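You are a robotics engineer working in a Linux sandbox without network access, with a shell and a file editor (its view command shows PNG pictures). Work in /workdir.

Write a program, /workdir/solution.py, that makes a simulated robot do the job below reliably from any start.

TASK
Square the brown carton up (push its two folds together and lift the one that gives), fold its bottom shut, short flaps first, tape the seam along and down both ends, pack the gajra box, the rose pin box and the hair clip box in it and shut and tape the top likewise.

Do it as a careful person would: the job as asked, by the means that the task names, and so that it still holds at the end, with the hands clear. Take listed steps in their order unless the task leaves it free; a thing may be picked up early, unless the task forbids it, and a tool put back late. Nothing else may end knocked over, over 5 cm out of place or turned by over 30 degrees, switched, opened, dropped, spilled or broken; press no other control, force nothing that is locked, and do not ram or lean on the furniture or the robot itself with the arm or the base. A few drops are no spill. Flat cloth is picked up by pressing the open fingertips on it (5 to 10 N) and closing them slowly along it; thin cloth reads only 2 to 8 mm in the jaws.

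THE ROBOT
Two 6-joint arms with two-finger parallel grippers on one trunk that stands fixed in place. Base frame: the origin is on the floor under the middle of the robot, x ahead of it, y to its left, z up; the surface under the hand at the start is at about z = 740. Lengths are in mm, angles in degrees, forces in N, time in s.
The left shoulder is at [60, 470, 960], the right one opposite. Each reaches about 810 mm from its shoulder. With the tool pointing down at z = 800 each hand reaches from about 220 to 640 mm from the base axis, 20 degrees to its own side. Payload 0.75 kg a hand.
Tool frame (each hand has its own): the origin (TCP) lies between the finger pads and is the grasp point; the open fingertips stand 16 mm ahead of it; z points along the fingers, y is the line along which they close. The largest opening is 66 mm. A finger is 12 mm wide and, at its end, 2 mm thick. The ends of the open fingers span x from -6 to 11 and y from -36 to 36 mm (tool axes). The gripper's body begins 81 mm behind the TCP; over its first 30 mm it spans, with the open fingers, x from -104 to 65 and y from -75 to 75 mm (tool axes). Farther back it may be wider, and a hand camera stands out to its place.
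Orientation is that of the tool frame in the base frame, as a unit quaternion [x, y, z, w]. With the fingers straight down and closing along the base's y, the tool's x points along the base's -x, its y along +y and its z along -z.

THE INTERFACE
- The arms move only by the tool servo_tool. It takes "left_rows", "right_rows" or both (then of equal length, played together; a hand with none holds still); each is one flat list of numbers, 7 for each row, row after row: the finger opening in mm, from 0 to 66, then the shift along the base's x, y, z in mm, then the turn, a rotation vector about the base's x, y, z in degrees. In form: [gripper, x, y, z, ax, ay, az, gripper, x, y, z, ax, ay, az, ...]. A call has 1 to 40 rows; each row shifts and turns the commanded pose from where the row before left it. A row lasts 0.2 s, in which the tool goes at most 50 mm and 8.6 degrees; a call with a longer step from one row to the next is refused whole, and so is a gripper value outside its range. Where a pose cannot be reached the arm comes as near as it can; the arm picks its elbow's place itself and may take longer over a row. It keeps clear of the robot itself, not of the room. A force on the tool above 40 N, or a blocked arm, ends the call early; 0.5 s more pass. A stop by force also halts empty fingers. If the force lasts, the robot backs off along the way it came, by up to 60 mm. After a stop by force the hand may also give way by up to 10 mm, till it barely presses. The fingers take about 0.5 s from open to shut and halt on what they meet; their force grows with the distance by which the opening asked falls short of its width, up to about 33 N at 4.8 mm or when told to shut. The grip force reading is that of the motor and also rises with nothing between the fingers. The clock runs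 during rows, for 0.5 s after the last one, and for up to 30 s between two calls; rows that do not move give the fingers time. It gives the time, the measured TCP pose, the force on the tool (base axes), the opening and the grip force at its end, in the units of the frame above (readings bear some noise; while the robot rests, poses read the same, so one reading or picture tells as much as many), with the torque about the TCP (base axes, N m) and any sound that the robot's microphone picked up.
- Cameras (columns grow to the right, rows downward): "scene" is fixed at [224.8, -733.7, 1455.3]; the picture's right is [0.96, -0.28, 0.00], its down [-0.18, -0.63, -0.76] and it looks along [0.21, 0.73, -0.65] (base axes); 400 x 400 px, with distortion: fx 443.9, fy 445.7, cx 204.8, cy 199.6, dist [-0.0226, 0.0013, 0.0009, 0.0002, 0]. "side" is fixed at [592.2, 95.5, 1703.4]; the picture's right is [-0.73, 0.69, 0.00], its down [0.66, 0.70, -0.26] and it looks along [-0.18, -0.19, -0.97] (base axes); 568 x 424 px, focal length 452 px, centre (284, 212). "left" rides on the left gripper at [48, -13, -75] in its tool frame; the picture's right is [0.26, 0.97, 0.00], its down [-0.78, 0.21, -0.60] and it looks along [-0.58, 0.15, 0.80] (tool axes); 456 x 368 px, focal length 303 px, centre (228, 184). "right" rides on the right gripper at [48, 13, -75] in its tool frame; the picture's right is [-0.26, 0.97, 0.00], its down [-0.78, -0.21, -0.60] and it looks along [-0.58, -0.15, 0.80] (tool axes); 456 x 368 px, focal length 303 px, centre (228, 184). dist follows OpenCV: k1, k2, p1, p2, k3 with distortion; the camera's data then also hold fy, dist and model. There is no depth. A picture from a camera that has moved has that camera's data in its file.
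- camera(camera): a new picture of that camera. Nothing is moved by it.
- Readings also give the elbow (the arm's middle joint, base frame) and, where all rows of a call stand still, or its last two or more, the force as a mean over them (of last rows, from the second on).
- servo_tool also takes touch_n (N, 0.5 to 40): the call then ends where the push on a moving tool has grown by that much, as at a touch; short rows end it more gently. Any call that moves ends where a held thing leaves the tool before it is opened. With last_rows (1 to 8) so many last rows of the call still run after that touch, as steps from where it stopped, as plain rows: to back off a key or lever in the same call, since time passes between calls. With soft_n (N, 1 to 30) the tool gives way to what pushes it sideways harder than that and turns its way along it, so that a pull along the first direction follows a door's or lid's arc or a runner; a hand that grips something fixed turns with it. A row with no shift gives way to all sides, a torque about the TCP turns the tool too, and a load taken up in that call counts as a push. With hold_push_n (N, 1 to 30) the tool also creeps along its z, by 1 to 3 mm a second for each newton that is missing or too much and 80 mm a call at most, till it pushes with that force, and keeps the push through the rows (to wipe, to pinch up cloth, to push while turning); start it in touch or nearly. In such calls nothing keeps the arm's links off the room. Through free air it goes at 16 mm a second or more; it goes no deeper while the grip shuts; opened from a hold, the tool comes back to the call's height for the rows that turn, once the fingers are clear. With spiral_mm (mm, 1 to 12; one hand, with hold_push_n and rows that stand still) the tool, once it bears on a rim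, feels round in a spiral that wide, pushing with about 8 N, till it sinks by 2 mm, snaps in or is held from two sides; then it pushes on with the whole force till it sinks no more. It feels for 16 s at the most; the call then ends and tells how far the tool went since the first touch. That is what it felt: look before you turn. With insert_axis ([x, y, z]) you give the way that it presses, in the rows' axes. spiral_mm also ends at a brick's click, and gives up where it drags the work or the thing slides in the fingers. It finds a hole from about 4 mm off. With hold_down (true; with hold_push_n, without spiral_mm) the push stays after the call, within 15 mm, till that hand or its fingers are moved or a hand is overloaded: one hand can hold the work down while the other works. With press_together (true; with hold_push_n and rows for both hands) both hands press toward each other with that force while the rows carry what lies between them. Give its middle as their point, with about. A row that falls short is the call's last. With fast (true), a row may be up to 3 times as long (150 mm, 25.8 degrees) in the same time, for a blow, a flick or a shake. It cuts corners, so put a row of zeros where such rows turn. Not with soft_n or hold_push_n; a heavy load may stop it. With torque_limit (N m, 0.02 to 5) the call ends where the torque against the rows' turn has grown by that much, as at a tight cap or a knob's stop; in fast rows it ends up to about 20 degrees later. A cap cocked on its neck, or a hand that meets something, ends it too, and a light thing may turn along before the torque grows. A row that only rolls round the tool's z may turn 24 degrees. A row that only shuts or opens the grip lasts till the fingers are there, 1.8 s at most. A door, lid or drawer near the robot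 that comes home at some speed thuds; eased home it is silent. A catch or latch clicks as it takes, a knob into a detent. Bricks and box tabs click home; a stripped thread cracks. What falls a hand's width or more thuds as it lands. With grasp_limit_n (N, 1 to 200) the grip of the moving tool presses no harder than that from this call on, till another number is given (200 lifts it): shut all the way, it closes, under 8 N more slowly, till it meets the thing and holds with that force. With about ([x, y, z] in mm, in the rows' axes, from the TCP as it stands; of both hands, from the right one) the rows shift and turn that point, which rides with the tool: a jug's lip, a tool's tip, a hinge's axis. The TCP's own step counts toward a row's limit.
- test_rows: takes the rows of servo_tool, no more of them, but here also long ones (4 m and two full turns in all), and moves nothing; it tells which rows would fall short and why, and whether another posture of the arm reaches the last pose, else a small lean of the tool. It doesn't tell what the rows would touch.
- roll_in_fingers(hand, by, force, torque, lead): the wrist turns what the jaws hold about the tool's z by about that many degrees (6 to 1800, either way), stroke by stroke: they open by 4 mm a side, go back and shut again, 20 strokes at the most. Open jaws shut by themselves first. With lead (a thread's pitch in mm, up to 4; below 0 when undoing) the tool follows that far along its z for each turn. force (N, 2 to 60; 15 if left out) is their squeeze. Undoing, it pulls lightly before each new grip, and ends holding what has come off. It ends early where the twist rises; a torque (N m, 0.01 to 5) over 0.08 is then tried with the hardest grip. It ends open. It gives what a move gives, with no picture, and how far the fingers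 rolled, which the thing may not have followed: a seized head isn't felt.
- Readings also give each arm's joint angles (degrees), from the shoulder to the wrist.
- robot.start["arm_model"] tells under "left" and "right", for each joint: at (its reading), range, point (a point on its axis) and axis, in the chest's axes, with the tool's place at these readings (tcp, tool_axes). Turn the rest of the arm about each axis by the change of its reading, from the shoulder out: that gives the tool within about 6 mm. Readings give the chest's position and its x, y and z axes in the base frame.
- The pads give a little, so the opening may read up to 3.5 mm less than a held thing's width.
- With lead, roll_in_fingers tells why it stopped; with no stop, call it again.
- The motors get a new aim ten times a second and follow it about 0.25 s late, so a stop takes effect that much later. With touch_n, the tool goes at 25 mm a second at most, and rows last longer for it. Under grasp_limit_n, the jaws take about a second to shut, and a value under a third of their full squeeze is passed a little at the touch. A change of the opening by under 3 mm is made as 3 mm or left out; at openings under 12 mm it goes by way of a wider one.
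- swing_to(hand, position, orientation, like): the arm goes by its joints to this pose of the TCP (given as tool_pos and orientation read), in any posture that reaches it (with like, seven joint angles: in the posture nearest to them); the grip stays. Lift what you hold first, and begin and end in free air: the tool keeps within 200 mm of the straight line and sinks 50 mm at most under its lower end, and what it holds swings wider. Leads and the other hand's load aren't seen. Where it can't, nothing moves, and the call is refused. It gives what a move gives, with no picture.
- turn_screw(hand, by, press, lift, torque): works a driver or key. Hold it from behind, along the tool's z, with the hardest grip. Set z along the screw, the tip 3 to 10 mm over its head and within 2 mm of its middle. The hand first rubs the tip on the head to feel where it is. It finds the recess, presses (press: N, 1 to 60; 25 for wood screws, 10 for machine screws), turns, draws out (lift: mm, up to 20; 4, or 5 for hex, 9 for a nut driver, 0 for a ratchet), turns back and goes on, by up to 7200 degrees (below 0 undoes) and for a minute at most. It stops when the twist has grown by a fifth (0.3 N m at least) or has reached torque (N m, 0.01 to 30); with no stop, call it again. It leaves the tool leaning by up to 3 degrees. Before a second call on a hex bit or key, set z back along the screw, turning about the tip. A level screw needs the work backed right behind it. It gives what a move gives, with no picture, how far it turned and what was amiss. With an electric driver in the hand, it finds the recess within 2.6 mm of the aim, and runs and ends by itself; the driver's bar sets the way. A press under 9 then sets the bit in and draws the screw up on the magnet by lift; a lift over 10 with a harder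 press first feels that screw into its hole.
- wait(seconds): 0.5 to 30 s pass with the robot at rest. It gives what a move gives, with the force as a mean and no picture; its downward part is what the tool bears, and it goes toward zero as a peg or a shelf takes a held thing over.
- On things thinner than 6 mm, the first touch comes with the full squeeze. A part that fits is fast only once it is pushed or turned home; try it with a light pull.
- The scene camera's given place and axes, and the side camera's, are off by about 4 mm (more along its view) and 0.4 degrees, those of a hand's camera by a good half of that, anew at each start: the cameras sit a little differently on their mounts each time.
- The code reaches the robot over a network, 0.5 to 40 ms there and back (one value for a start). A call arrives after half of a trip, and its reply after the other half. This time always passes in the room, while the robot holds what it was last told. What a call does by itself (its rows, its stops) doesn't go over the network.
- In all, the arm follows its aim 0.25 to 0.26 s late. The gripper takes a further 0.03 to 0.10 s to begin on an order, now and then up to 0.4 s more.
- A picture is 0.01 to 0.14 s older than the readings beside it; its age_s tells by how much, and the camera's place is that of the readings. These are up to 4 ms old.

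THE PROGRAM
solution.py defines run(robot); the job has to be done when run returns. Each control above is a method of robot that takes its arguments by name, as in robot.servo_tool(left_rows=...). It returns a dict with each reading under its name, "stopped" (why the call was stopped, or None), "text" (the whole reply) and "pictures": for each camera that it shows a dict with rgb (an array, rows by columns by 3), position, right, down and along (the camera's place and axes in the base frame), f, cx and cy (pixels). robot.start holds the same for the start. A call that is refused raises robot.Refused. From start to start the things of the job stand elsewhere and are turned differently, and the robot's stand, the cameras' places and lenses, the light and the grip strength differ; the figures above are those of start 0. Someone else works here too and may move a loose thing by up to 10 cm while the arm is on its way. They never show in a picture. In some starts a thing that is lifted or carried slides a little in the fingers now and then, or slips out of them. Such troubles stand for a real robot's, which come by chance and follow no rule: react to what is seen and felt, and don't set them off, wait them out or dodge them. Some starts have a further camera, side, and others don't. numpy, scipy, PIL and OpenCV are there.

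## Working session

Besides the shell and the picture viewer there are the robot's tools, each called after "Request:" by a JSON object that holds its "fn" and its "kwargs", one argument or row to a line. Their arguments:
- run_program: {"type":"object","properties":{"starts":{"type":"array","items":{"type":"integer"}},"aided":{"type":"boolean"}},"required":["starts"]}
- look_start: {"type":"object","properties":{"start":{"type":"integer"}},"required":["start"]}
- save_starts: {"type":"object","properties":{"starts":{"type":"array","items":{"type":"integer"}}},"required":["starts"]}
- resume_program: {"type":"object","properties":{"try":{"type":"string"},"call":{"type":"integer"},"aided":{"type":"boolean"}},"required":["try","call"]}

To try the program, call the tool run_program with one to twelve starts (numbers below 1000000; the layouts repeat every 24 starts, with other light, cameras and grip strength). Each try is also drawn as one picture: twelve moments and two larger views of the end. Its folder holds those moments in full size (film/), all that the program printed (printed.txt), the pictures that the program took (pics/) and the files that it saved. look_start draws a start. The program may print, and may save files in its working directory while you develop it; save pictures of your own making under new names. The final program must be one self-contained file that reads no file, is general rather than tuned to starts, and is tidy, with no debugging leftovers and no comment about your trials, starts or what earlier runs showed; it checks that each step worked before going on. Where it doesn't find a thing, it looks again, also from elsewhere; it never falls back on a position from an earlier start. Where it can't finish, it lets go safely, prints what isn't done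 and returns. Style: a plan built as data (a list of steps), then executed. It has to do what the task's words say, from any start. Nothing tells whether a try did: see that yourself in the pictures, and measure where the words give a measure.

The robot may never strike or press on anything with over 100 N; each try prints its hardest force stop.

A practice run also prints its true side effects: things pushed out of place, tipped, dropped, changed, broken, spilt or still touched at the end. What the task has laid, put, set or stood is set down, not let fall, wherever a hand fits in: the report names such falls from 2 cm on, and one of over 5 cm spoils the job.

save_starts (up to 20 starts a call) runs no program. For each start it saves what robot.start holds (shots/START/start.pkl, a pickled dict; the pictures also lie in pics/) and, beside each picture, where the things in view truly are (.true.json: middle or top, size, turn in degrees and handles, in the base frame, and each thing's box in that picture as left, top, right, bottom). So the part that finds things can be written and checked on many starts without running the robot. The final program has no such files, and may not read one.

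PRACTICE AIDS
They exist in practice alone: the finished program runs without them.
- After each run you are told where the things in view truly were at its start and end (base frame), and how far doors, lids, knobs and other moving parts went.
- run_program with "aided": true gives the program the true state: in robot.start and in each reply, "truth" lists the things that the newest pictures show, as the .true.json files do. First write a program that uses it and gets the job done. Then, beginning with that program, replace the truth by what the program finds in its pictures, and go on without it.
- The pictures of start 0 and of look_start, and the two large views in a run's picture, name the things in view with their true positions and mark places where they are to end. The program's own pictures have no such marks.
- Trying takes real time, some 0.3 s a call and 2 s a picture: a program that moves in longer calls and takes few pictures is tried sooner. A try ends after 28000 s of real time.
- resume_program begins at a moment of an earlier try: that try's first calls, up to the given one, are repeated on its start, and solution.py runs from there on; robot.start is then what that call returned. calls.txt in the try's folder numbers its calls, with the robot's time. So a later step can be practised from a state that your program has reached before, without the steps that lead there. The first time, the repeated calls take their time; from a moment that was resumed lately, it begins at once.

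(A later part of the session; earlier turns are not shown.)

View /workdir/v/a.png

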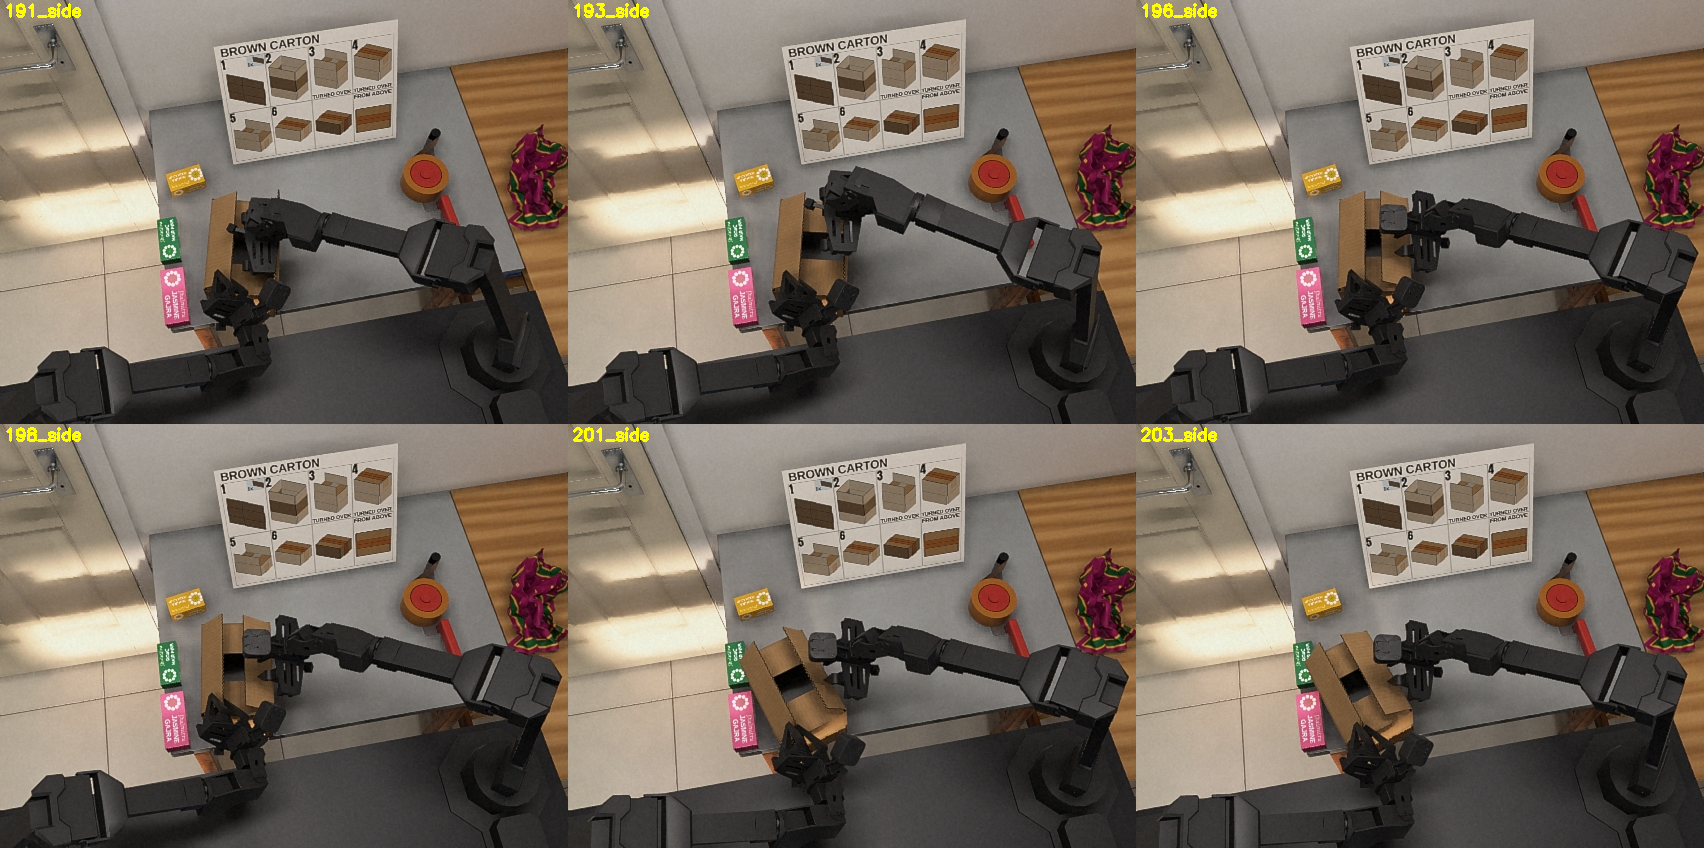

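```bash
cd /workdir; ls; wc -l src/*; cat b.py; cat src/job.py
```

```text
b.py
core.py
crop.py
d1.py
dev.py
dry.py
dry2.py
dump.py
e1.py
e10.py
e10b.py
e11.py
e12.py
e12b.py
e13.py
e14.py
e15.py
e16.py
e17.py
e18.py
e19.py
e2.py
e20.py
e21.py
e22.py
e23.py
e24.py
e25.py
e26.py
e27.py
e28.py
e29.py
e3.py
e30.py
e31.py
e4.py
e5.py
e6.py
e7.py
e8.py
e9.py
f2.py
flap.py
fric.py
fric2.py
g2.py
gun.py
jl.py
last.sh
lay.py
lib0.py
log.txt
mk.sh
mont.py
pics
res.py
runs
sc2.py
sc3.py
sc4.py
sc5.py
sc6.py
scan.py
shots
sil.py
solution.py
src
start0
t1.py
t2.py
t3.py
t4.py
v
vis.py
x1.py
  282 src/core.py
  115 src/dev.py
  225 src/eyes.py
    8 src/head.py
  660 src/job.py
   78 src/moves.py
  149 src/shapes.py
 1517 total
#!/usr/bin/env python3
"""b.py [RUN[_startN] STEP] [k=v ...]: build the dev solution.py (resuming at a plan step)"""
import sys,pickle,glob
pos=[a for a in sys.argv[1:] if '=' not in a]; OPT={k:eval(v) for k,v in(a.split('=') for a in sys.argv[1:] if '=' in a)}
if pos:
    r=pos[0]; d=glob.glob(f'runs/{int(r.split("_")[0]):03d}_'+('start'+r.split('_')[1] if '_' in r else '*'))[0]
    i,t,n,st=[s for s in pickle.load(open(d+'/data.pkl','rb'))[0] if s[0]==int(pos[1])][-1]
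    calls=[l.split() for l in open(d+'/calls.txt') if l[0].isdigit()]; c=[int(l[0]) for l in calls if abs(float(l[1])-t)<.06 and l[3] in('servo_tool','swing_to')][-1]
    OPT.update(first=i,state=st,call=c); print('try',d[5:],'call',c)
src=''.join(open(f'src/{f}.py').read() for f in('head','core','shapes','eyes','moves','job'))+f'\nOPT={OPT!r}\n'+open('src/dev.py').read()+(open(f"x{OPT['x']}.py").read() if 'x' in OPT else '')
open('solution.py','w').write(src); compile(src,'solution.py','exec')

# ---------------------------------------------------------------- the job

SEAM_YAW, FOLD_YAW = 162.0, 150.0


class Job:
    def __init__(self, robot):
        self.rig = Rig(robot)
        self.eyes = Eyes(self.rig)
        self.carton = self.gun = self.leaflet = None
        self.boxes, self.packed, self.furniture, self.rests = {}, [], [], {}
        self.front = self.edge = self.gun_grip = None
        self.attempt = 0

    # ------------------------------------------------------------ moving

    def obstacles(self, *without):
        things = [self.carton, self.gun, self.leaflet, *self.boxes.values()]
        return self.furniture + [block for thing in things if thing and not any(thing is other for other in without)
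                                 for block in thing.blocks()]

    def other_arm(self, hand):
        other = HANDS[hand == "left"]
        return arm_blocks(other, self.rig.q[other])

    def must(self, **move):
        if not self.rig.move(**move):
            raise Trouble(f"a move ended early ({self.rig.reading['stopped'] or 'out of reach'})")

    def go(self, hand, way, without=(), load=None, posture=None):
        """Takes a hand through free air to a waypoint, round what is known to be in the way."""
        rig = self.rig
        opening = rig.goal[hand].grip if way.grip is None else way.grip
        first, last = rig.q[hand], joints(hand, way.tip, way.R, posture)
        stops = route(hand, first, last, self.obstacles(*without) + self.other_arm(hand), opening, load)
        if min(abs(q[4]) for q in joint_path(hand, stops)) < 9:
            for before, q in zip(stops, stops[1:]):
                if np.abs(q - before).max() > 1:
                    rig.swing(hand, Way(*chain(hand, q)[:2], push=way.push), q)
            ways = []
        else:
            ways = [Way(*chain(hand, q)[:2], opening, way.push) for q in joint_path(hand, stops)]
        self.must(**{hand: ways + [Way(way.tip, way.R, opening, way.push)]}, step=45, turn=8, rest=1, free=0.7)

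    def rest(self, *hands):
        for hand in hands or HANDS:
            if np.linalg.norm(self.rig.goal[hand].tip - self.rests[hand].tip) > 20:
                self.go(hand, self.rests[hand])

    def back_off(self, hand, distance, opening=None):
        self.rig.shift(hand, -self.rig.goal[hand].R[:, 2] * distance, opening, step=15)

    def pinch(self, hand):
        self.rig.grip(hand, 0)
        if not 1 < self.rig.width(hand) < 9:
            raise Trouble("the fingers did not get the card")

    def pick(self, hand, options, what, *without):
        found = choose(hand, options, self.obstacles(*without) + self.other_arm(hand))
        if found is None:
            raise Trouble(f"the {hand} hand cannot get at {what}")
        return found

    # ------------------------------------------------------------ looking

    def find_box(self, name, views=None):
        views = views or self.eyes.views()
        found = self.eyes.search(views, [Box(0, 0, yaw, name, BOXES[name]) for yaw in (0, 45, 90, 135)],
                                 ((190, 800), (-480, 330)))
        if not found:
            raise Trouble(f"the {name} is not to be seen")
        self.boxes[name] = found
        return found

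    def find_gun(self, views=None):
        views = views or self.eyes.views()
        guesses = [Gun(*(az(yaw) * along)[:2], yaw) for yaw in (-20, 20) for along in (-35, 60)]
        found = self.eyes.search(views, guesses, ((200, 700), (-690, -280)))
        if not found:
            raise Trouble("the tape gun is not to be seen")
        self.gun = found
        return found

    def find_carton(self, *keys, **changes):
        """Fits the carton near where it should be."""
        found = self.eyes.refine(self.eyes.views(), replace(self.carton, **changes), ("x", "y", "yaw") + keys, 12)
        if not found:
            raise Trouble("the carton is not where it should be")
        self.carton = found
        return found

    def survey(self):
        for hand in HANDS:
            self.rests[hand] = self.eyes.out_of_view(hand)
            self.go(hand, self.rests[hand])
        eyes, views = self.eyes, self.eyes.views()
        self.leaflet = eyes.find_leaflet(views)
        self.carton = eyes.search(views, [Carton(0, 0, yaw) for yaw in (-120, -90, -60)], ((250, 560), (-420, 60)))
        if not self.carton:
            raise Trouble("the flat carton is not to be seen")
        self.carton.yaw = wrap(self.carton.yaw + 90, 180) - 90
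        eyes.settle(views, self.carton)
        self.find_gun(views)
        leftmost = max(self.find_box(name, views).y for name in BOXES)
        self.edge = eyes.find_edge(views, 90, np.arange(leftmost + 20, 360, 2), np.arange(-760, -320, 5))
        self.front = -eyes.find_edge(views, 180, np.arange(-350, -170, 2), np.arange(20, 760, 5) - self.edge)
        self.furniture = [Block((self.front + 400, self.edge - 600, TABLE - 50), np.eye(3), (800, 1200, 100)),
                          Block((20, 0, 780), np.eye(3), (300, 1200, 100))]

    # ------------------------------------------------------------ where the work is done

    def squeeze_spot(self):
        x = min(max(420, self.front + 100), self.leaflet.x - 135)
        return Carton(x, min(self.gun.y + 305, self.edge - 385), -84)

    def fold_spot(self):
        y = min(max(-165, self.gun.y + 265), self.edge - 275)
        return Carton(min(max(370, self.front + 105), self.leaflet.x - 160), y, FOLD_YAW, "bottom up", 90)

    def seam_spot(self):
        x = min(max(350, self.front + 108), self.leaflet.x - 175)
        return Carton(x, min(-25, self.edge - 185), SEAM_YAW, "bottom up", 90)

    def work_area(self):
        flat, seam = self.squeeze_spot(), self.seam_spot()
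        return [self.carton.block(0, 0, TABLE, (360, 250, 50)), flat.block(0, 0, TABLE, (360, 250, 50)),
                flat.block(-235, 0, TABLE, (140, 110, 50)), seam.block(0, 0, TABLE, (250, 190, 50))]

    # ------------------------------------------------------------ the small boxes

    def grips(self, box, depth):
        for turn, tilt, along, side in product((0, 180), (0, 15, 30, 42, -15), (0, -15), (0, -10, 10)):
            turned = replace(box, yaw=box.yaw + turn)
            way = box_grip(turned, tilt, along, side, depth)
            yield (abs(tilt) / 8 + abs(along) / 4 + abs(side) / 2, [way.shifted(Z * 50, 66), way.shifted(0, 66)],
                   (turned, dict(tilt=tilt, along=along, side=side, depth=depth)))

    def pull_closer(self, box):
        """Drags a box that cannot be gripped where it lies toward the left shoulder."""
        top = box.at(z=TABLE + box.size[2])
        options = []
        for heading, tilt in product(range(60, 200, 15), (30, 42)):
            moved = replace(box, x=box.x + 70 * cos(heading), y=box.y + 70 * sin(heading))
            way = Way(top + az(heading) * 8, leaning(level(top - SHOULDER["left"]), tilt), 24, -Z * 5)
            ways = [way.shifted(Z * 40, 24), way, way.shifted(az(heading) * 70, 24, way.push + az(heading) * 2)]
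            if self.is_free(moved, self.obstacles(box)[2:], 3):
                options.append((abs(wrap(heading - azimuth(SHOULDER["left"] - top))) / 5, ways, ways))
        ways = self.pick("left", options, "the " + box.name, box)
        self.go("left", ways[0])
        self.must(left=ways[1:] + [ways[2].shifted(Z * 50)], step=8)

    def take_box(self, hand, name, choices):
        """Grips and lifts a box. Returns it, turned as the grip takes it, and the grip."""
        for attempt in range(5):
            box = self.find_box(name)
            found = choose(hand, choices(box), self.obstacles(box))
            if not found:
                self.pull_closer(box)
                self.rest("left")
                continue
            turned, grip = found
            self.go(hand, box_grip(turned, **grip).shifted(Z * 45, 66))
            seen = self.eyes.close_look(hand, turned)
            if not seen:
                self.rest(hand)
                continue
            way = box_grip(seen, **grip)
            self.must(**{hand: [way.shifted(Z * 35), way]}, step=8, rest=1)
            self.rig.move(**{hand: way.shifted(0, 0)}, rest=7, options={"grasp_limit_n": 9})
            if abs(self.rig.width(hand) - box.size[1]) < 7:
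                self.must(**{hand: way.shifted(Z * 55)}, step=10)
                return seen, {**grip, "side": 0}
            self.must(**{hand: [way.shifted(0, 66)] * 3 + [way.shifted(Z * 55)]}, step=10)
            self.rest(hand)
        raise Trouble(f"the {name} could not be gripped")

    def load(self, box, grip):
        way = box_grip(box, **grip)
        return (box.faces().reshape(-1, 3) - way.tip) @ way.R

    def put_box(self, hand, box, grip):
        way = box_grip(box, **grip)
        self.go(hand, way.shifted(Z * 50), [self.boxes[box.name]], self.load(box, grip))
        self.must(**{hand: way.shifted(-Z)}, step=8, rest=1)
        self.release(hand, 66)
        self.must(**{hand: way.shifted(Z * 55)}, step=12)
        self.boxes[box.name] = box

    def release(self, hand, opening):
        self.rig.move(**{hand: self.rig.goal[hand].shifted(0, opening)}, rest=3, options={"grasp_limit_n": 200})

    def is_free(self, box, blocks, gap):
        rim = np.array([box.at(a * box.size[0] / 2, b * box.size[1] / 2, TABLE + 4)
                        for a in np.linspace(-1, 1, 7) for b in (-1, 1)])
        return (rim[:, 0].min() > self.front + 4 and rim[:, 1].max() < self.edge - 4
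                and all(block.distance(rim).min() > gap for block in blocks))

    def parking(self, box, grip):
        """A place for a box at the table's left edge, out of the way of the work."""
        others = self.obstacles(self.boxes[box.name])[2:]
        area, options = self.work_area(), []
        for x, inward, yaw in product(np.arange(30, 480, 10), (32, 40, 55, 70, 100, 130), range(0, 360, 30)):
            spot = replace(box, x=self.front + x, y=self.edge - inward, yaw=yaw)
            if self.is_free(spot, area, 0) and self.is_free(spot, others, 14):
                way = box_grip(spot, **grip)
                options.append((x / 20 + inward / 6, [way.shifted(Z * 50, 66), way.shifted(0, 66)], spot))
        return choose("left", options, self.obstacles(self.boxes[box.name]))

    def clear_table(self):
        """Moves the boxes that lie where the carton will be worked on."""
        for attempt in range(6):
            in_the_way = [box for box in self.boxes.values()
                          if min(block.distance(box.faces().reshape(-1, 3)).min() for block in self.work_area()) < -4]
            if not in_the_way:
                return self.rest("left")
            name = min(in_the_way, key=lambda box: box.x).name
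            box, grip = self.take_box("left", name, lambda box: self.grips(box, 20))
            self.put_box("left", self.parking(box, grip) or box, grip)
            self.rest("left")
        raise Trouble("there is no room for the boxes")

    # ------------------------------------------------------------ squaring up

    def slide_flat(self):
        """Drags the flat carton under both hands to where its folds can be reached."""
        goal = self.squeeze_spot()
        for attempt in range(4):
            carton = self.find_carton()
            if carton.apart(goal) < 14:
                return
            paths = {}
            for hand, end in zip(HANDS, (-1, 1)):
                options = []
                for along, across, tilt, turn in product((110, 145), (0, -45, -85), (0, 15, 30, 42), (0, -30, 30)):
                    a, b = (c.at(along * end, across, TABLE + 7) for c in (carton, goal))
                    way = Way(a, leaning(rot(Z, turn) @ level(a - SHOULDER[hand]), tilt), 0, -Z * 9)
                    pull = way.push + unit(b - a + 1e-3) * 3
                    ways = [way.shifted(Z * 40, 0), way, way.shifted(0, 0, pull), way.shifted(b - a, 0, pull),
                            way.shifted(b - a, 0, way.push), way.shifted(b - a + Z * 40, 0)]
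                    options.append((tilt / 10 + abs(turn) / 15 + along / 30 - across / 30, ways, ways))
                paths[hand] = self.pick(hand, options, "the flat carton", carton)
                self.go(hand, paths[hand][0])
            self.must(**{hand: path[1:] for hand, path in paths.items()}, step=7)
            self.carton = goal
            self.rest()
        raise Trouble("the flat carton does not slide into place")

    def squeeze_open(self):
        """Holds the left fold, pushes the right fold toward it and lifts it past square. The flat carton gives only
        when it is pushed right at its creases, so the height of the right one is measured from the table."""
        rig, carton = self.rig, self.find_carton()
        _, e, _, k = carton.frame()
        fold = carton.at(-170, 0, TABLE + 3)
        lift = min((rot(k, -12) @ tool(-Z, e * roll) for roll in (1, -1)), key=lambda R: abs(joints("right", fold, R)[5]))
        finger = lift[:, 1] * np.sign(lift[:, 1] @ e) * 30

        def stop(angle, force, roll, pitch):
            R = rot(e, pitch) @ rot(k, np.interp(angle, (30, 100), (30, 42))) @ tool(-Z, -e * roll)
            return Way(fold + e * 2, R, 0, e * force - Z * 3)

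        def lifter(angle, force, height=0):
            corner = fold + e * (LENGTH + 1 + WIDTH * cos(angle)) + Z * (WIDTH * sin(angle) + height)
< truncated lines 360-487 >
...nge, out = carton.hinge(side)
        axis = np.cross(out, Z)

        def at(R, angle, radius, tilt, gap, opening=None):
            bent, tilted, share = rot(axis, angle), rot(axis, tilt), min(angle / 30, 1)
            tip = hinge - R[:, 0] * 22 + bent @ (Z * radius + out * CARD) - tilted @ out * gap / 2 - Z * 5 * share
            return Way(tip, tilted @ R, gap if opening is None else opening, -Z * 4 * share)

        bending = [(angle, 42, angle, CARD, 0) for angle in (15, 30, 45, 55)]
        pressing = [(57, 42, 53, 14), (60, 42, 50, 18), (63, 42, 43, 26), (66, 41, 35, 34), (69, 40, 27, 46),
                    (90, 37, 22, 46), (100, 35, 10, 46), (110, 35, 0, 46), (120, 38, 0, 46), (132, 44, 0, 46)]
        leaving = [(90, 36, 0, 46), (50, 75, 0, 46), (20, 115, 0, 46)]
        rolls = [tool(-Z, out * roll) for roll in (1, -1)]
        R = self.pick("right", [(0, [at(R, *step) for step in bending + pressing + leaving], R) for R in rolls],
                      "a short flap", carton)
        start = at(R, 0, 42, 0, CARD, 55)
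        self.go("right", start.shifted(Z * 50, 55))
        self.must(right=start, step=12)
        self.pinch("right")
        self.rig.move(right=[at(R, *step) for step in bending], step=4, turn=4, rest=1)
        self.must(right=[at(R, *step) for step in pressing], step=4, turn=4, rest=15)
        self.must(right=[at(R, *step).shifted(0) for step in leaving], step=10)
        setattr(self.carton, side, 70)
        self.rest("right")

    def shut_long_flaps(self):
        """The right hand holds the short flaps down while the left one bends its long flap over them. Then the right
        hand pushes the other one shut, and the left one ends up holding both."""
        rig = self.rig
        self.bring_to(replace(self.seam_spot(), stance=self.carton.stance))
        carton = self.carton
        hinge, o = carton.hinge("left")
        t, middle = az(carton.yaw), carton.at(z=hinge[2])
        R = tool(-Z * cos(60) - t * sin(60), o)

        def side(angle, opening=0, back=0):
            bent, share = rot(np.cross(o, Z), angle), np.clip(angle / 30, 0, 1)
            tip = hinge + bent @ (t * 62 + Z * 32 + o * CARD / 2 - R[:, 2] * back) - Z * 3 * share
            return Way(tip, bent @ R, opening, -Z * 3 * share)

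        def pusher(angle, force=0, off=0):
            normal = -o * cos(angle) + Z * sin(angle)
            tip = middle - o * WIDTH / 2 + t * 5 + (Z * cos(angle) + o * sin(angle)) * 50 + normal * (7 + off)
            return Way(tip, leaning(o, 35), 30, -normal * force)

        def straddle(height, across, force):
            return Way(middle + t * 78 + Z * (4 + height) + o * across, leaning(-t, 28), 66, -Z * force)

        presser = Way(middle - o * 10 - Z * 20, leaning(o, 15) @ HALF_TURN, 66)
        above = presser.shifted(-presser.R[:, 2] * 105, 66)
        self.go("right", above)
        self.go("left", side(carton.left, 44, 68))
        self.must(right=presser, left=side(carton.left, 44), step=10, rest=1)
        self.pinch("left")
        self.must(left=[side(angle) for angle in np.arange(carton.left, 46, 10)] + [side(54)], step=5, turn=4, rest=1)
        self.must(right=above.shifted(Z * 15), step=15)
        self.go("right", pusher(0, 0, 40).shifted(Z * 60, 30))
        self.must(right=[pusher(0, 0, 25)] + [pusher(angle, 5) for angle in (0, 15, 30, 45, 62)], step=6, rest=2)
        rig.move(left=side(50, 22), rest=2)
        self.must(left=side(48, 22, 70), step=12)
        self.must(right=[pusher(angle, 6) for angle in (75, 93)], step=6, rest=2)
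        self.must(left=[rig.goal["left"].shifted(Z * 50), straddle(85, 18, 0).shifted(t * 30, 66), straddle(65, 18, 0)])
        self.must(left=[straddle(35, 16, 3), straddle(15, 6, 6), straddle(0, 0, 10), straddle(0, 0, 15)], step=6, rest=2)
        self.must(right=[pusher(93, 0, 40).shifted(-o * 20), pusher(93, 0, 90).shifted(-o * 130)], step=15)
        self.carton = replace(carton, near=90, far=90, left=90, right=90)
        self.rest("right")
        self.find_carton()

    # ------------------------------------------------------------ the tape

    def gun_load(self):
        points = np.concatenate([block.faces().reshape(-1, 3) for block in self.gun.blocks()])
        return (points - self.gun_grip.tip) @ self.gun_grip.R

    def take_gun(self):
        """Grips the handle from above, the hand's small camera toward the nose."""
        for attempt in range(3):
            gun = self.find_gun()
            tip, R = gun.at(-43, -18, TABLE + 3), rot(Z, gun.yaw) @ DOWN @ HALF_TURN
            roll = joints("right", tip, R)[5]
            way = self.gun_grip = Way(tip, R @ rot(Z, np.clip(roll, -167, 167) - roll), 55)
            self.go("right", way.shifted(Z * 70, 55))
            self.must(right=way, step=10, rest=1)
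            self.rig.grip("right", 0, 5)
            if 15 < self.rig.width("right") < 27:
                self.gun.yaw = azimuth(way.R[:, 0])
                self.gun.x, self.gun.y, _ = way.tip + rot(Z, self.gun.yaw) @ vec(43, 18, 0)
                return self.must(right=way.shifted(Z * 130, push=Z * 3.3), step=10, rest=1)
            self.release("right", 55)
            self.back_off("right", 80)
            self.rest("right")
        raise Trouble("the tape gun could not be gripped")

    def put_gun(self):
        way = self.gun_grip
        self.go("right", way.shifted(Z * 110, 0, Z * 3.3), [self.gun], self.gun_load())
        self.must(right=[way.shifted(Z * 25, 0, Z * 3.3), way.shifted(0, 0)], step=8, rest=2)
        self.release("right", 55)
        self.back_off("right", 80)
        self.rest("right")

    def tape(self):
        """Tacks the seam, moves the holding hand aside, and then runs one strip up, along and down."""
        rig, carton = self.rig, self.carton
        hinge, o = carton.hinge("left")
        t, top = az(carton.yaw), carton.at(z=hinge[2] + CARD)
        self.take_gun()
        grip = Way(vec(-190, 33, -24), rot(X, -8) @ rot(Y, -3) @ DOWN @ HALF_TURN)

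        def roller(along, height, lean):
            G = gun_axes(t, lean)
            return Way(top + t * along + Z * height + G @ grip.tip, G @ grip.R, 0, Z * 3.3)

        def stroke(*steps):
            self.must(right=[roller(*step) for step in steps], step=5, turn=3, rest=1)
            return rig.reading.get("heard", "").count("rip")

        ready = roller(-70, 55, 15)
        self.go("right", ready, [self.gun], self.gun_load(), posture=vec(35, 15, 80, -100, -45, 100))
        self.eyes.views()
        stroke((-70, -3, 15)); self.eyes.views()
        stroke((-10, -3, 20), (-10, 50, 20), (-70, 55, 10))
        self.must(left=rig.goal["left"].shifted(Z * 50 + t * 20), step=12)
        hold = Way(top + o * 52, leaning(-o, 52), 50, -Z * 12)
        self.go("left", hold.shifted(Z * 40 + o * 15, 50))
        self.must(left=hold, step=6, rest=2)
        self.must(right=[roller(-140, 45, -15), roller(-140, -46, -22)], step=10, turn=4, rest=1); self.eyes.views()
        stroke((-110, -46, -22), (-82, -48, -22)); self.eyes.views()
        stroke((-82, -25, -20), (-86, -5, -15)); self.eyes.views()
        stroke((-96, 12, -10), (-102, 22, -5), (-92, 20, 5), (-88, -3, 12)); self.eyes.views()
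        stroke((-10, -3, 25), (80, -3, 40), (97, 0, 50)); self.eyes.views()
        stroke((112, 14, 58), (126, 12, 65), (126, -12, 67), (95, -15, 67)); self.eyes.views()
        stroke((92, -35, 67), (92, -50, 67)); self.eyes.views()
        stroke((95, -48, 45), (98, -46, 36), (140, -35, 42), (140, 50, 42), (40, 70, 25))
        self.must(left=hold.shifted(Z * 60 + o * 30), step=12)
        self.put_gun()
        self.rest("left")

    # ------------------------------------------------------------ turning over and packing

    def push_aside(self):
        """Pushes the shut carton to the right, where both hands get at its long walls."""
        for attempt in range(4):
            carton = self.find_carton()
            distance = carton.y - self.fold_spot().y
            if distance < 20:
                return
            o = carton.hinge("left")[1]
            way = Way(carton.at(z=850) + o * 78, leaning(-o, 50), 66)
            ways = [way.shifted(o * 25, 66), way.shifted(-Y * distance, 66)]
            self.go("left", ways[0])
            self.must(left=[way, ways[1], ways[1].shifted(o * 30)], step=6)
            self.carton.y -= distance
            self.rest("left")
        raise Trouble("the carton does not slide")

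    def turn_over(self):
        """Clamps the long walls between both hands and rolls the carton over."""
        carton, goal = self.find_carton(), self.fold_spot()
        o, middle, height = carton.hinge("left")[1], carton.at(z=829), 826
        shift = (goal.at() - carton.at()) * vec(1, 0, 0)
        best = (-np.inf, None)
        for way_round, rolls in product((1, -1), product((1, -1), repeat=2)):
            paths = {}
            for hand, side, roll in zip(HANDS, (1, -1), rolls):
                def at(gap, force, z, angle, f=0):
                    tip = (middle + shift * f + o * side * (WIDTH / 2 + CARD + gap)) * vec(1, 1, 0) + Z * z
                    return Way(tip, rot(o, angle * way_round) @ tool(-o * side, Z * roll), 22, -o * side * force)
                paths[hand] = ([at(22, 0, 829, 0), at(0, 8, 829, 0), at(0, 8, 865, 0)]
                               + [at(0, 8, 895, angle, angle / 180) for angle in range(20, 161, 20)]
                               + [at(0, 8, 865, 180, 1), at(0, 8, height, 180, 1), at(25, 0, height, 180, 1)])
            best = max(best, (min(margin(hand, paths[hand]) for hand in HANDS), paths), key=lambda option: option[0])
        paths = best[1]
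        for hand in HANDS:
            self.go(hand, paths[hand][0])
        self.must(**{hand: path[1] for hand, path in paths.items()}, step=4, rest=3)
        self.must(**{hand: path[2:-1] for hand, path in paths.items()}, step=8, turn=5, rest=2)
        self.must(**{hand: path[-1] for hand, path in paths.items()}, step=3, rest=1)
        self.carton = Carton(goal.x, carton.y, carton.yaw, "upright", 90)
        self.rest()
        self.find_carton()

    def open_flap(self):
        """Bends the left long flap outward to make room for the hand, holding the opposite wall."""
        self.bring_to(replace(self.fold_spot(), stance="upright", yaw=SEAM_YAW))
        carton = self.carton
        hinge, out = carton.hinge("right")
        options = [(0, [way.shifted(Z * 100, 45), way], way)
                   for way in (Way(hinge + out * CARD / 2 - Z * 8, tool(-Z, out * roll), 45) for roll in (1, -1))]
        hold = self.pick("right", options, "the long wall", carton)
        hinge, o = carton.hinge("left")
        options = []
        for turn, tilt in product((0, 15, 30, -15), (35, 45, 25)):
            R = leaning(rot(Z, turn) @ -o, tilt)
            ways = [Way(hinge + o * across + Z * height, R, 0, push) for across, height, push in
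                    ((-15, 95, 0 * Z), (-25, 50, 0 * Z), (5, 42, o * 2), (30, 28, o * 2 - Z * 2), (42, 5, -Z * 4),
                     (42, -18, -Z * 4))]
            options.append((abs(turn) / 10 + abs(tilt - 35) / 5, ways, ways))
        ways = self.pick("left", options, "the long flap", carton)
        self.go("right", hold.shifted(Z * 100, 45))
        self.must(right=hold, step=12)
        self.pinch("right")
        self.go("left", ways[0])
        self.must(left=ways[1:], step=5, rest=15)
        self.must(left=[ways[-1].shifted(Z * 45), ways[-1].shifted(Z * 100)], step=10)
        self.release("right", 45)
        self.back_off("right", 100)
        self.carton.left = -58
        self.rest()
        self.find_carton("left")

    def pack(self, name, slot):
        """The left hand sets a box down beside the carton, and the right one puts it in, crosswise."""
        carton = self.find_carton()
        box, grip = self.take_box("left", name, lambda box: self.grips(box, 20))
        others, options = self.obstacles(self.boxes[name]), []
        for x, y, yaw in product(np.arange(60, 220, 20), np.arange(-70, 90, 15), range(0, 360, 30)):
            spot = replace(box, x=self.front + x, y=y, yaw=yaw)
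            way = box_grip(spot, **grip)
            reach = max(np.linalg.norm(spot.at(z=960) - SHOULDER["right"]) - 540, 0)
            if reach < 42 and self.is_free(spot, others[2:], 18):
                options.append((reach / 6, [way.shifted(Z * 50, 66), way.shifted(0, 66)], spot))
        options = [option for option in options if choose("right", self.packing_grips(option[2]), others)]
        self.put_box("left", self.pick("left", options, "a place to hand the box over", self.boxes[name]), grip)
        self.rest("left")
        carton = self.find_carton()
        box, grip = self.take_box("right", name, self.packing_grips)
        t, o = az(carton.yaw), carton.hinge("left")[1]
        inside = replace(box, x=carton.x, y=carton.y, yaw=azimuth(o), foot=TABLE + 2 * CARD)
        level_grip = box_grip(inside, **grip)
        spare = (WIDTH - box.size[0]) / 2
        R = rot(np.cross(Z, t), -25 * slot) @ level_grip.R
        seat = Way(level_grip.tip + t * 55 * slot + Z * (10 * abs(slot) + 2) + o * max(spare - 10, 0), R)
        up = -R[:, 2] / -R[2, 2]
        ways = [seat.shifted(up * height + o * across) for height, across in ((175, 10), (100, 10), (70, 2), (0, 0))]
        self.go("right", ways[0], [self.boxes[name]], self.load(box, grip))
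        self.eyes.view("right"); self.eyes.views()
        self.must(right=ways[1:], step=7, rest=2)
        self.release("right", min(box.size[1] + 14, 66))
        self.must(right=[way.shifted(0) for way in ways[2::-1]], step=12)
        self.packed.append(self.boxes.pop(name))
        self.rest("right")

    def packing_grips(self, box):
        for turn in (0, 180):
            turned, grip = replace(box, yaw=box.yaw + turn), dict(tilt=0, along=12, side=0, depth=15)
            way = box_grip(turned, **grip)
            yield 0, [way.shifted(Z * 50, 66), way.shifted(0, 66)], (turned, grip)


PLAN = [
    ("look over the table", Job.survey),
    ("move the boxes out of the way", Job.clear_table),
    ("slide the flat carton into place", Job.slide_flat),
    ("push the folds together", Job.squeeze_open),
    ("stand the carton up", Job.stand_up),
    ("square the carton", Job.bend_square),
    ("fold the bottom's short flaps", Job.fold_short_flaps),
    ("shut the bottom's long flaps", Job.shut_long_flaps),
    ("tape the bottom", Job.tape),
    ("push the carton aside", Job.push_aside),
    ("turn the carton over", Job.turn_over),
    ("open a long flap wide", Job.open_flap),
    ("pack the gajra box", Job.pack, "gajra box", -1),
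    ("pack the hair clip box", Job.pack, "hair clip box", 1),
    ("pack the rose pin box", Job.pack, "rose pin box", 0),
    ("fold the top's short flaps", Job.fold_short_flaps),
    ("shut the top's long flaps", Job.shut_long_flaps),
    ("tape the top", Job.tape),
]
```

```bash
cd /workdir; sed -n 255,400p src/job.py
```

```text
        lift = min((rot(k, -12) @ tool(-Z, e * roll) for roll in (1, -1)), key=lambda R: abs(joints("right", fold, R)[5]))
        finger = lift[:, 1] * np.sign(lift[:, 1] @ e) * 30

        def stop(angle, force, roll, pitch):
            R = rot(e, pitch) @ rot(k, np.interp(angle, (30, 100), (30, 42))) @ tool(-Z, -e * roll)
            return Way(fold + e * 2, R, 0, e * force - Z * 3)

        def lifter(angle, force, height=0):
            corner = fold + e * (LENGTH + 1 + WIDTH * cos(angle)) + Z * (WIDTH * sin(angle) + height)
            return Way(corner - finger, lift, 60, -unit(corner - fold) * force)

        roll, pitch = self.pick("left", [(abs(pitch) / 5, [stop(0, 0, roll, pitch).shifted(Z * z - e * 14) for z in (60, 5)],
                                         (roll, pitch)) for roll in (1, -1) for pitch in (0, 8, 16)], "the fold", carton)
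        first = {"left": stop(0, 0, roll, pitch).shifted(-e * 16, 0, -Z * 2), "right": lifter(0, 0).shifted(e * 22 - Z, 60, -Z * 3)}
        for hand in HANDS:
            self.go(hand, first[hand].shifted(Z * 50, first[hand].grip))
        self.must(**first, step=6, rest=2)
        crease = rig.pose("right")[0][2] + 7 + (0, -2, 2)[self.attempt % 3]
        height = crease - lifter(2, 0).tip[2]
        for gap in (20, 16, 13, 10):
            self.must(left=stop(0, 1, roll, pitch), right=lifter(2, 0, height).shifted(e * gap), step=4, rest=1)
            height += crease - rig.pose("right")[0][2]
        force = 13 + 1.5 * min(self.attempt, 2)
        for arc in (((2, 3), (2, 6)), ((5, 9),), ((9, force),), ((22, force), (35, 10), (50, 7), (70, 5), (85, 4), (100, 4))):
            self.must(left=[stop(*step, roll, pitch) for step in arc], right=[lifter(*step, height) for step in arc], step=4, rest=1)
        rig.move(right=rig.goal["right"], rest=10)
        back = (85, 70, 55, 40)
        self.must(right=[lifter(angle, 0, 3) for angle in back[:2]] + [lifter(70, 0, 8).shifted(e * 45), lifter(70, 0, 70).shifted(e * 50)],
                  left=[stop(100, 0, roll, pitch)] * 3 + [stop(60, 0, roll, pitch).shifted(Z * 60 - e * 50)], step=7)
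        self.carton = replace(carton, shear=55)
        self.carton.x, self.carton.y, _ = fold + e * (100 + WIDTH / 2 * cos(55))
        self.rest()
        if self.find_carton("shear").shear < 35:
            raise Trouble("the carton did not open")

    def stand_up(self):
        """Pinches the upper wall through the open end and turns the carton up onto its top flaps."""
        carton = self.find_carton("shear")
        hinge, axes = wall_frame(carton)
        e, _, k = axes.T
        spot = self.fold_spot()
        goal = Carton(spot.x + 10, min(-120, self.edge - 260), -90, "bottom up", carton.shear + 6)
        end, end_axes = wall_frame(goal)
        options = []
        for along, turn, roll in product((0, -25, -50), (0, -12, -24, 12), (1, -1)):
            R = tool(rot(Z, turn) @ -k, Z * roll)
            held = Way(hinge + e * along - k * 6 + Z * CARD / 2, R)
            ways = [Way(held.tip - R[:, 2] * back + Z * up, rot(np.cross(Z, R[:, 2]), tilt) @ R, 64)
                    for back, up, tilt in ((100, 6, 36), (62, 0, 25), (0, 0, 7))]
            pose = carried(held, (hinge, axes))
            middle, last = carton.frame()[0], goal.frame()[0]
            for f, height in ((0, 25), (0.2, 62), (0.45, 45), (0.75, 35), (1, 18), (1, 0)):
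                A = slerp(axes, end_axes, f)
                centre = middle + (last - middle) * min(1, f / 0.45) + Z * height
                ways.append(pose(centre + A @ axes.T @ (hinge - middle) * vec(1, 1, 1), A))
            ways[-1].tip[2] = ways[-2].tip[2] - 18
            options.append((abs(along) / 12 + abs(turn) / 6, ways, ways))
        ways = self.pick("right", options, "the carton's open end", carton)
        self.go("right", ways[0])
        self.must(right=ways[1:3], step=10, rest=1)
        self.pinch("right")
        self.must(right=ways[3:], step=10, turn=4, rest=2)
        self.carton = goal

    def bend_square(self):
        """While the right hand holds a long wall, the left one pushes the carton past square, so that it stays so."""
        for reach in (140, 146, 150, 150):
            carton = self.find_carton("shear")
            if carton.shear > 85:
                break
            hinge, axes = wall_frame(carton)
            e, n, _ = axes.T
            corner = (hinge - e * LENGTH / 2) * vec(1, 1, 0) + Z * 850
            options = []
            for turn, tilt, roll in product((0, -15, 15, -30), (58, 50, 66), (0, 180)):
                R, ways = leaning(rot(Z, turn) @ e, tilt) @ rot(Z, roll), []
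                for angle in np.linspace(carton.shear, reach, 6):
                    s = e * cos(angle) + n * sin(angle)
                    out = np.cross(Z, s)
                    ways.append(Way(corner - s * 110 + out * (CARD + 5), R, 0, -out * np.interp(angle, (70, 130), (3, 8))))
                ways = [ways[0].shifted(-e * 45, 0)] + ways
                options.append((abs(turn) / 10 + abs(tilt - 58) / 4, ways, ways))
            ways = self.pick("left", options, "the short wall", carton)
            self.go("left", ways[0])
            self.must(left=ways[1:], step=5, rest=20)
            self.must(left=[way.shifted(0) for way in ways[-2::-1]], step=10)
            self.carton = replace(carton, shear=86)
            self.carton.x, self.carton.y, _ = hinge - (e * cos(86) + n * sin(86)) * WIDTH / 2
            self.rest("left")
        if abs(carton.shear - 90) > 8:
            raise Trouble("the carton does not stay square")
        self.carry(self.fold_spot(), self.rig.goal["right"])

    def carry(self, goal, held, lift=14):
        """Takes the pinched carton to a place, either way round, and lets go."""
        pose, options = carried(held, (self.carton.at(), rot(Z, self.carton.yaw))), []
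        for turn in wrap(goal.yaw - self.carton.yaw + vec(0, 180)):
            ways = [pose(self.carton.at() + (goal.at() - self.carton.at()) * f + Z * lift,
                         rot(Z, self.carton.yaw + turn * f)) for f in np.linspace(0, 1, 5)]
            ways.append(ways[-1].shifted(-Z * (lift + 1)))
            options.append((abs(turn) / 10, ways, ways))
        self.must(right=self.pick("right", options, "the carton's next place", self.carton), step=10, turn=4, rest=1)
        self.release("right", 45)
        self.back_off("right", 100)
        self.carton = replace(self.carton, x=goal.x, y=goal.y, yaw=goal.yaw)

    def bring_to(self, goal):
        """Pinches the right long flap from above and slides the carton to a place."""
        for attempt in range(3):
            carton = self.find_carton()
            if carton.apart(goal) < 25:
                return
            hinge, out = carton.hinge("right")
            options = []
            for roll in (1, -1):
                way = Way(hinge + out * CARD / 2 + Z * 22, tool(-Z, out * roll), 45)
                last = carried(way, (carton.at(), rot(Z, carton.yaw)))(goal.at(), rot(Z, goal.yaw))
                options.append((0, [way.shifted(Z * 70, 45), way, last], way))
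            way = self.pick("right", options, "the long flap", carton)
            self.go("right", way.shifted(Z * 70, 45))
            self.must(right=way, step=12)
            self.pinch("right")
            self.carry(goal, way, 4 if self.packed else 12)
            self.rest("right")
        raise Trouble("the carton does not get to its place")

    # ------------------------------------------------------------ the flaps

    def fold_short_flaps(self):
        self.rest()
        for side in SHORT:
            self.fold_short_flap(side)

    def fold_short_flap(self, side):
        """Bends the flap in by its top, then opens the fingers so that the outer one presses it past flat."""
        carton = self.find_carton()
        hinge, out = carton.hinge(side)
        axis = np.cross(out, Z)

        def at(R, angle, radius, tilt, gap, opening=None):
            bent, tilted, share = rot(axis, angle), rot(axis, tilt), min(angle / 30, 1)
            tip = hinge - R[:, 0] * 22 + bent @ (Z * radius + out * CARD) - tilted @ out * gap / 2 - Z * 5 * share
            return Way(tip, tilted @ R, gap if opening is None else opening, -Z * 4 * share)

        bending = [(angle, 42, angle, CARD, 0) for angle in (15, 30, 45, 55)]
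        pressing = [(57, 42, 53, 14), (60, 42, 50, 18), (63, 42, 43, 26), (66, 41, 35, 34), (69, 40, 27, 46),
```

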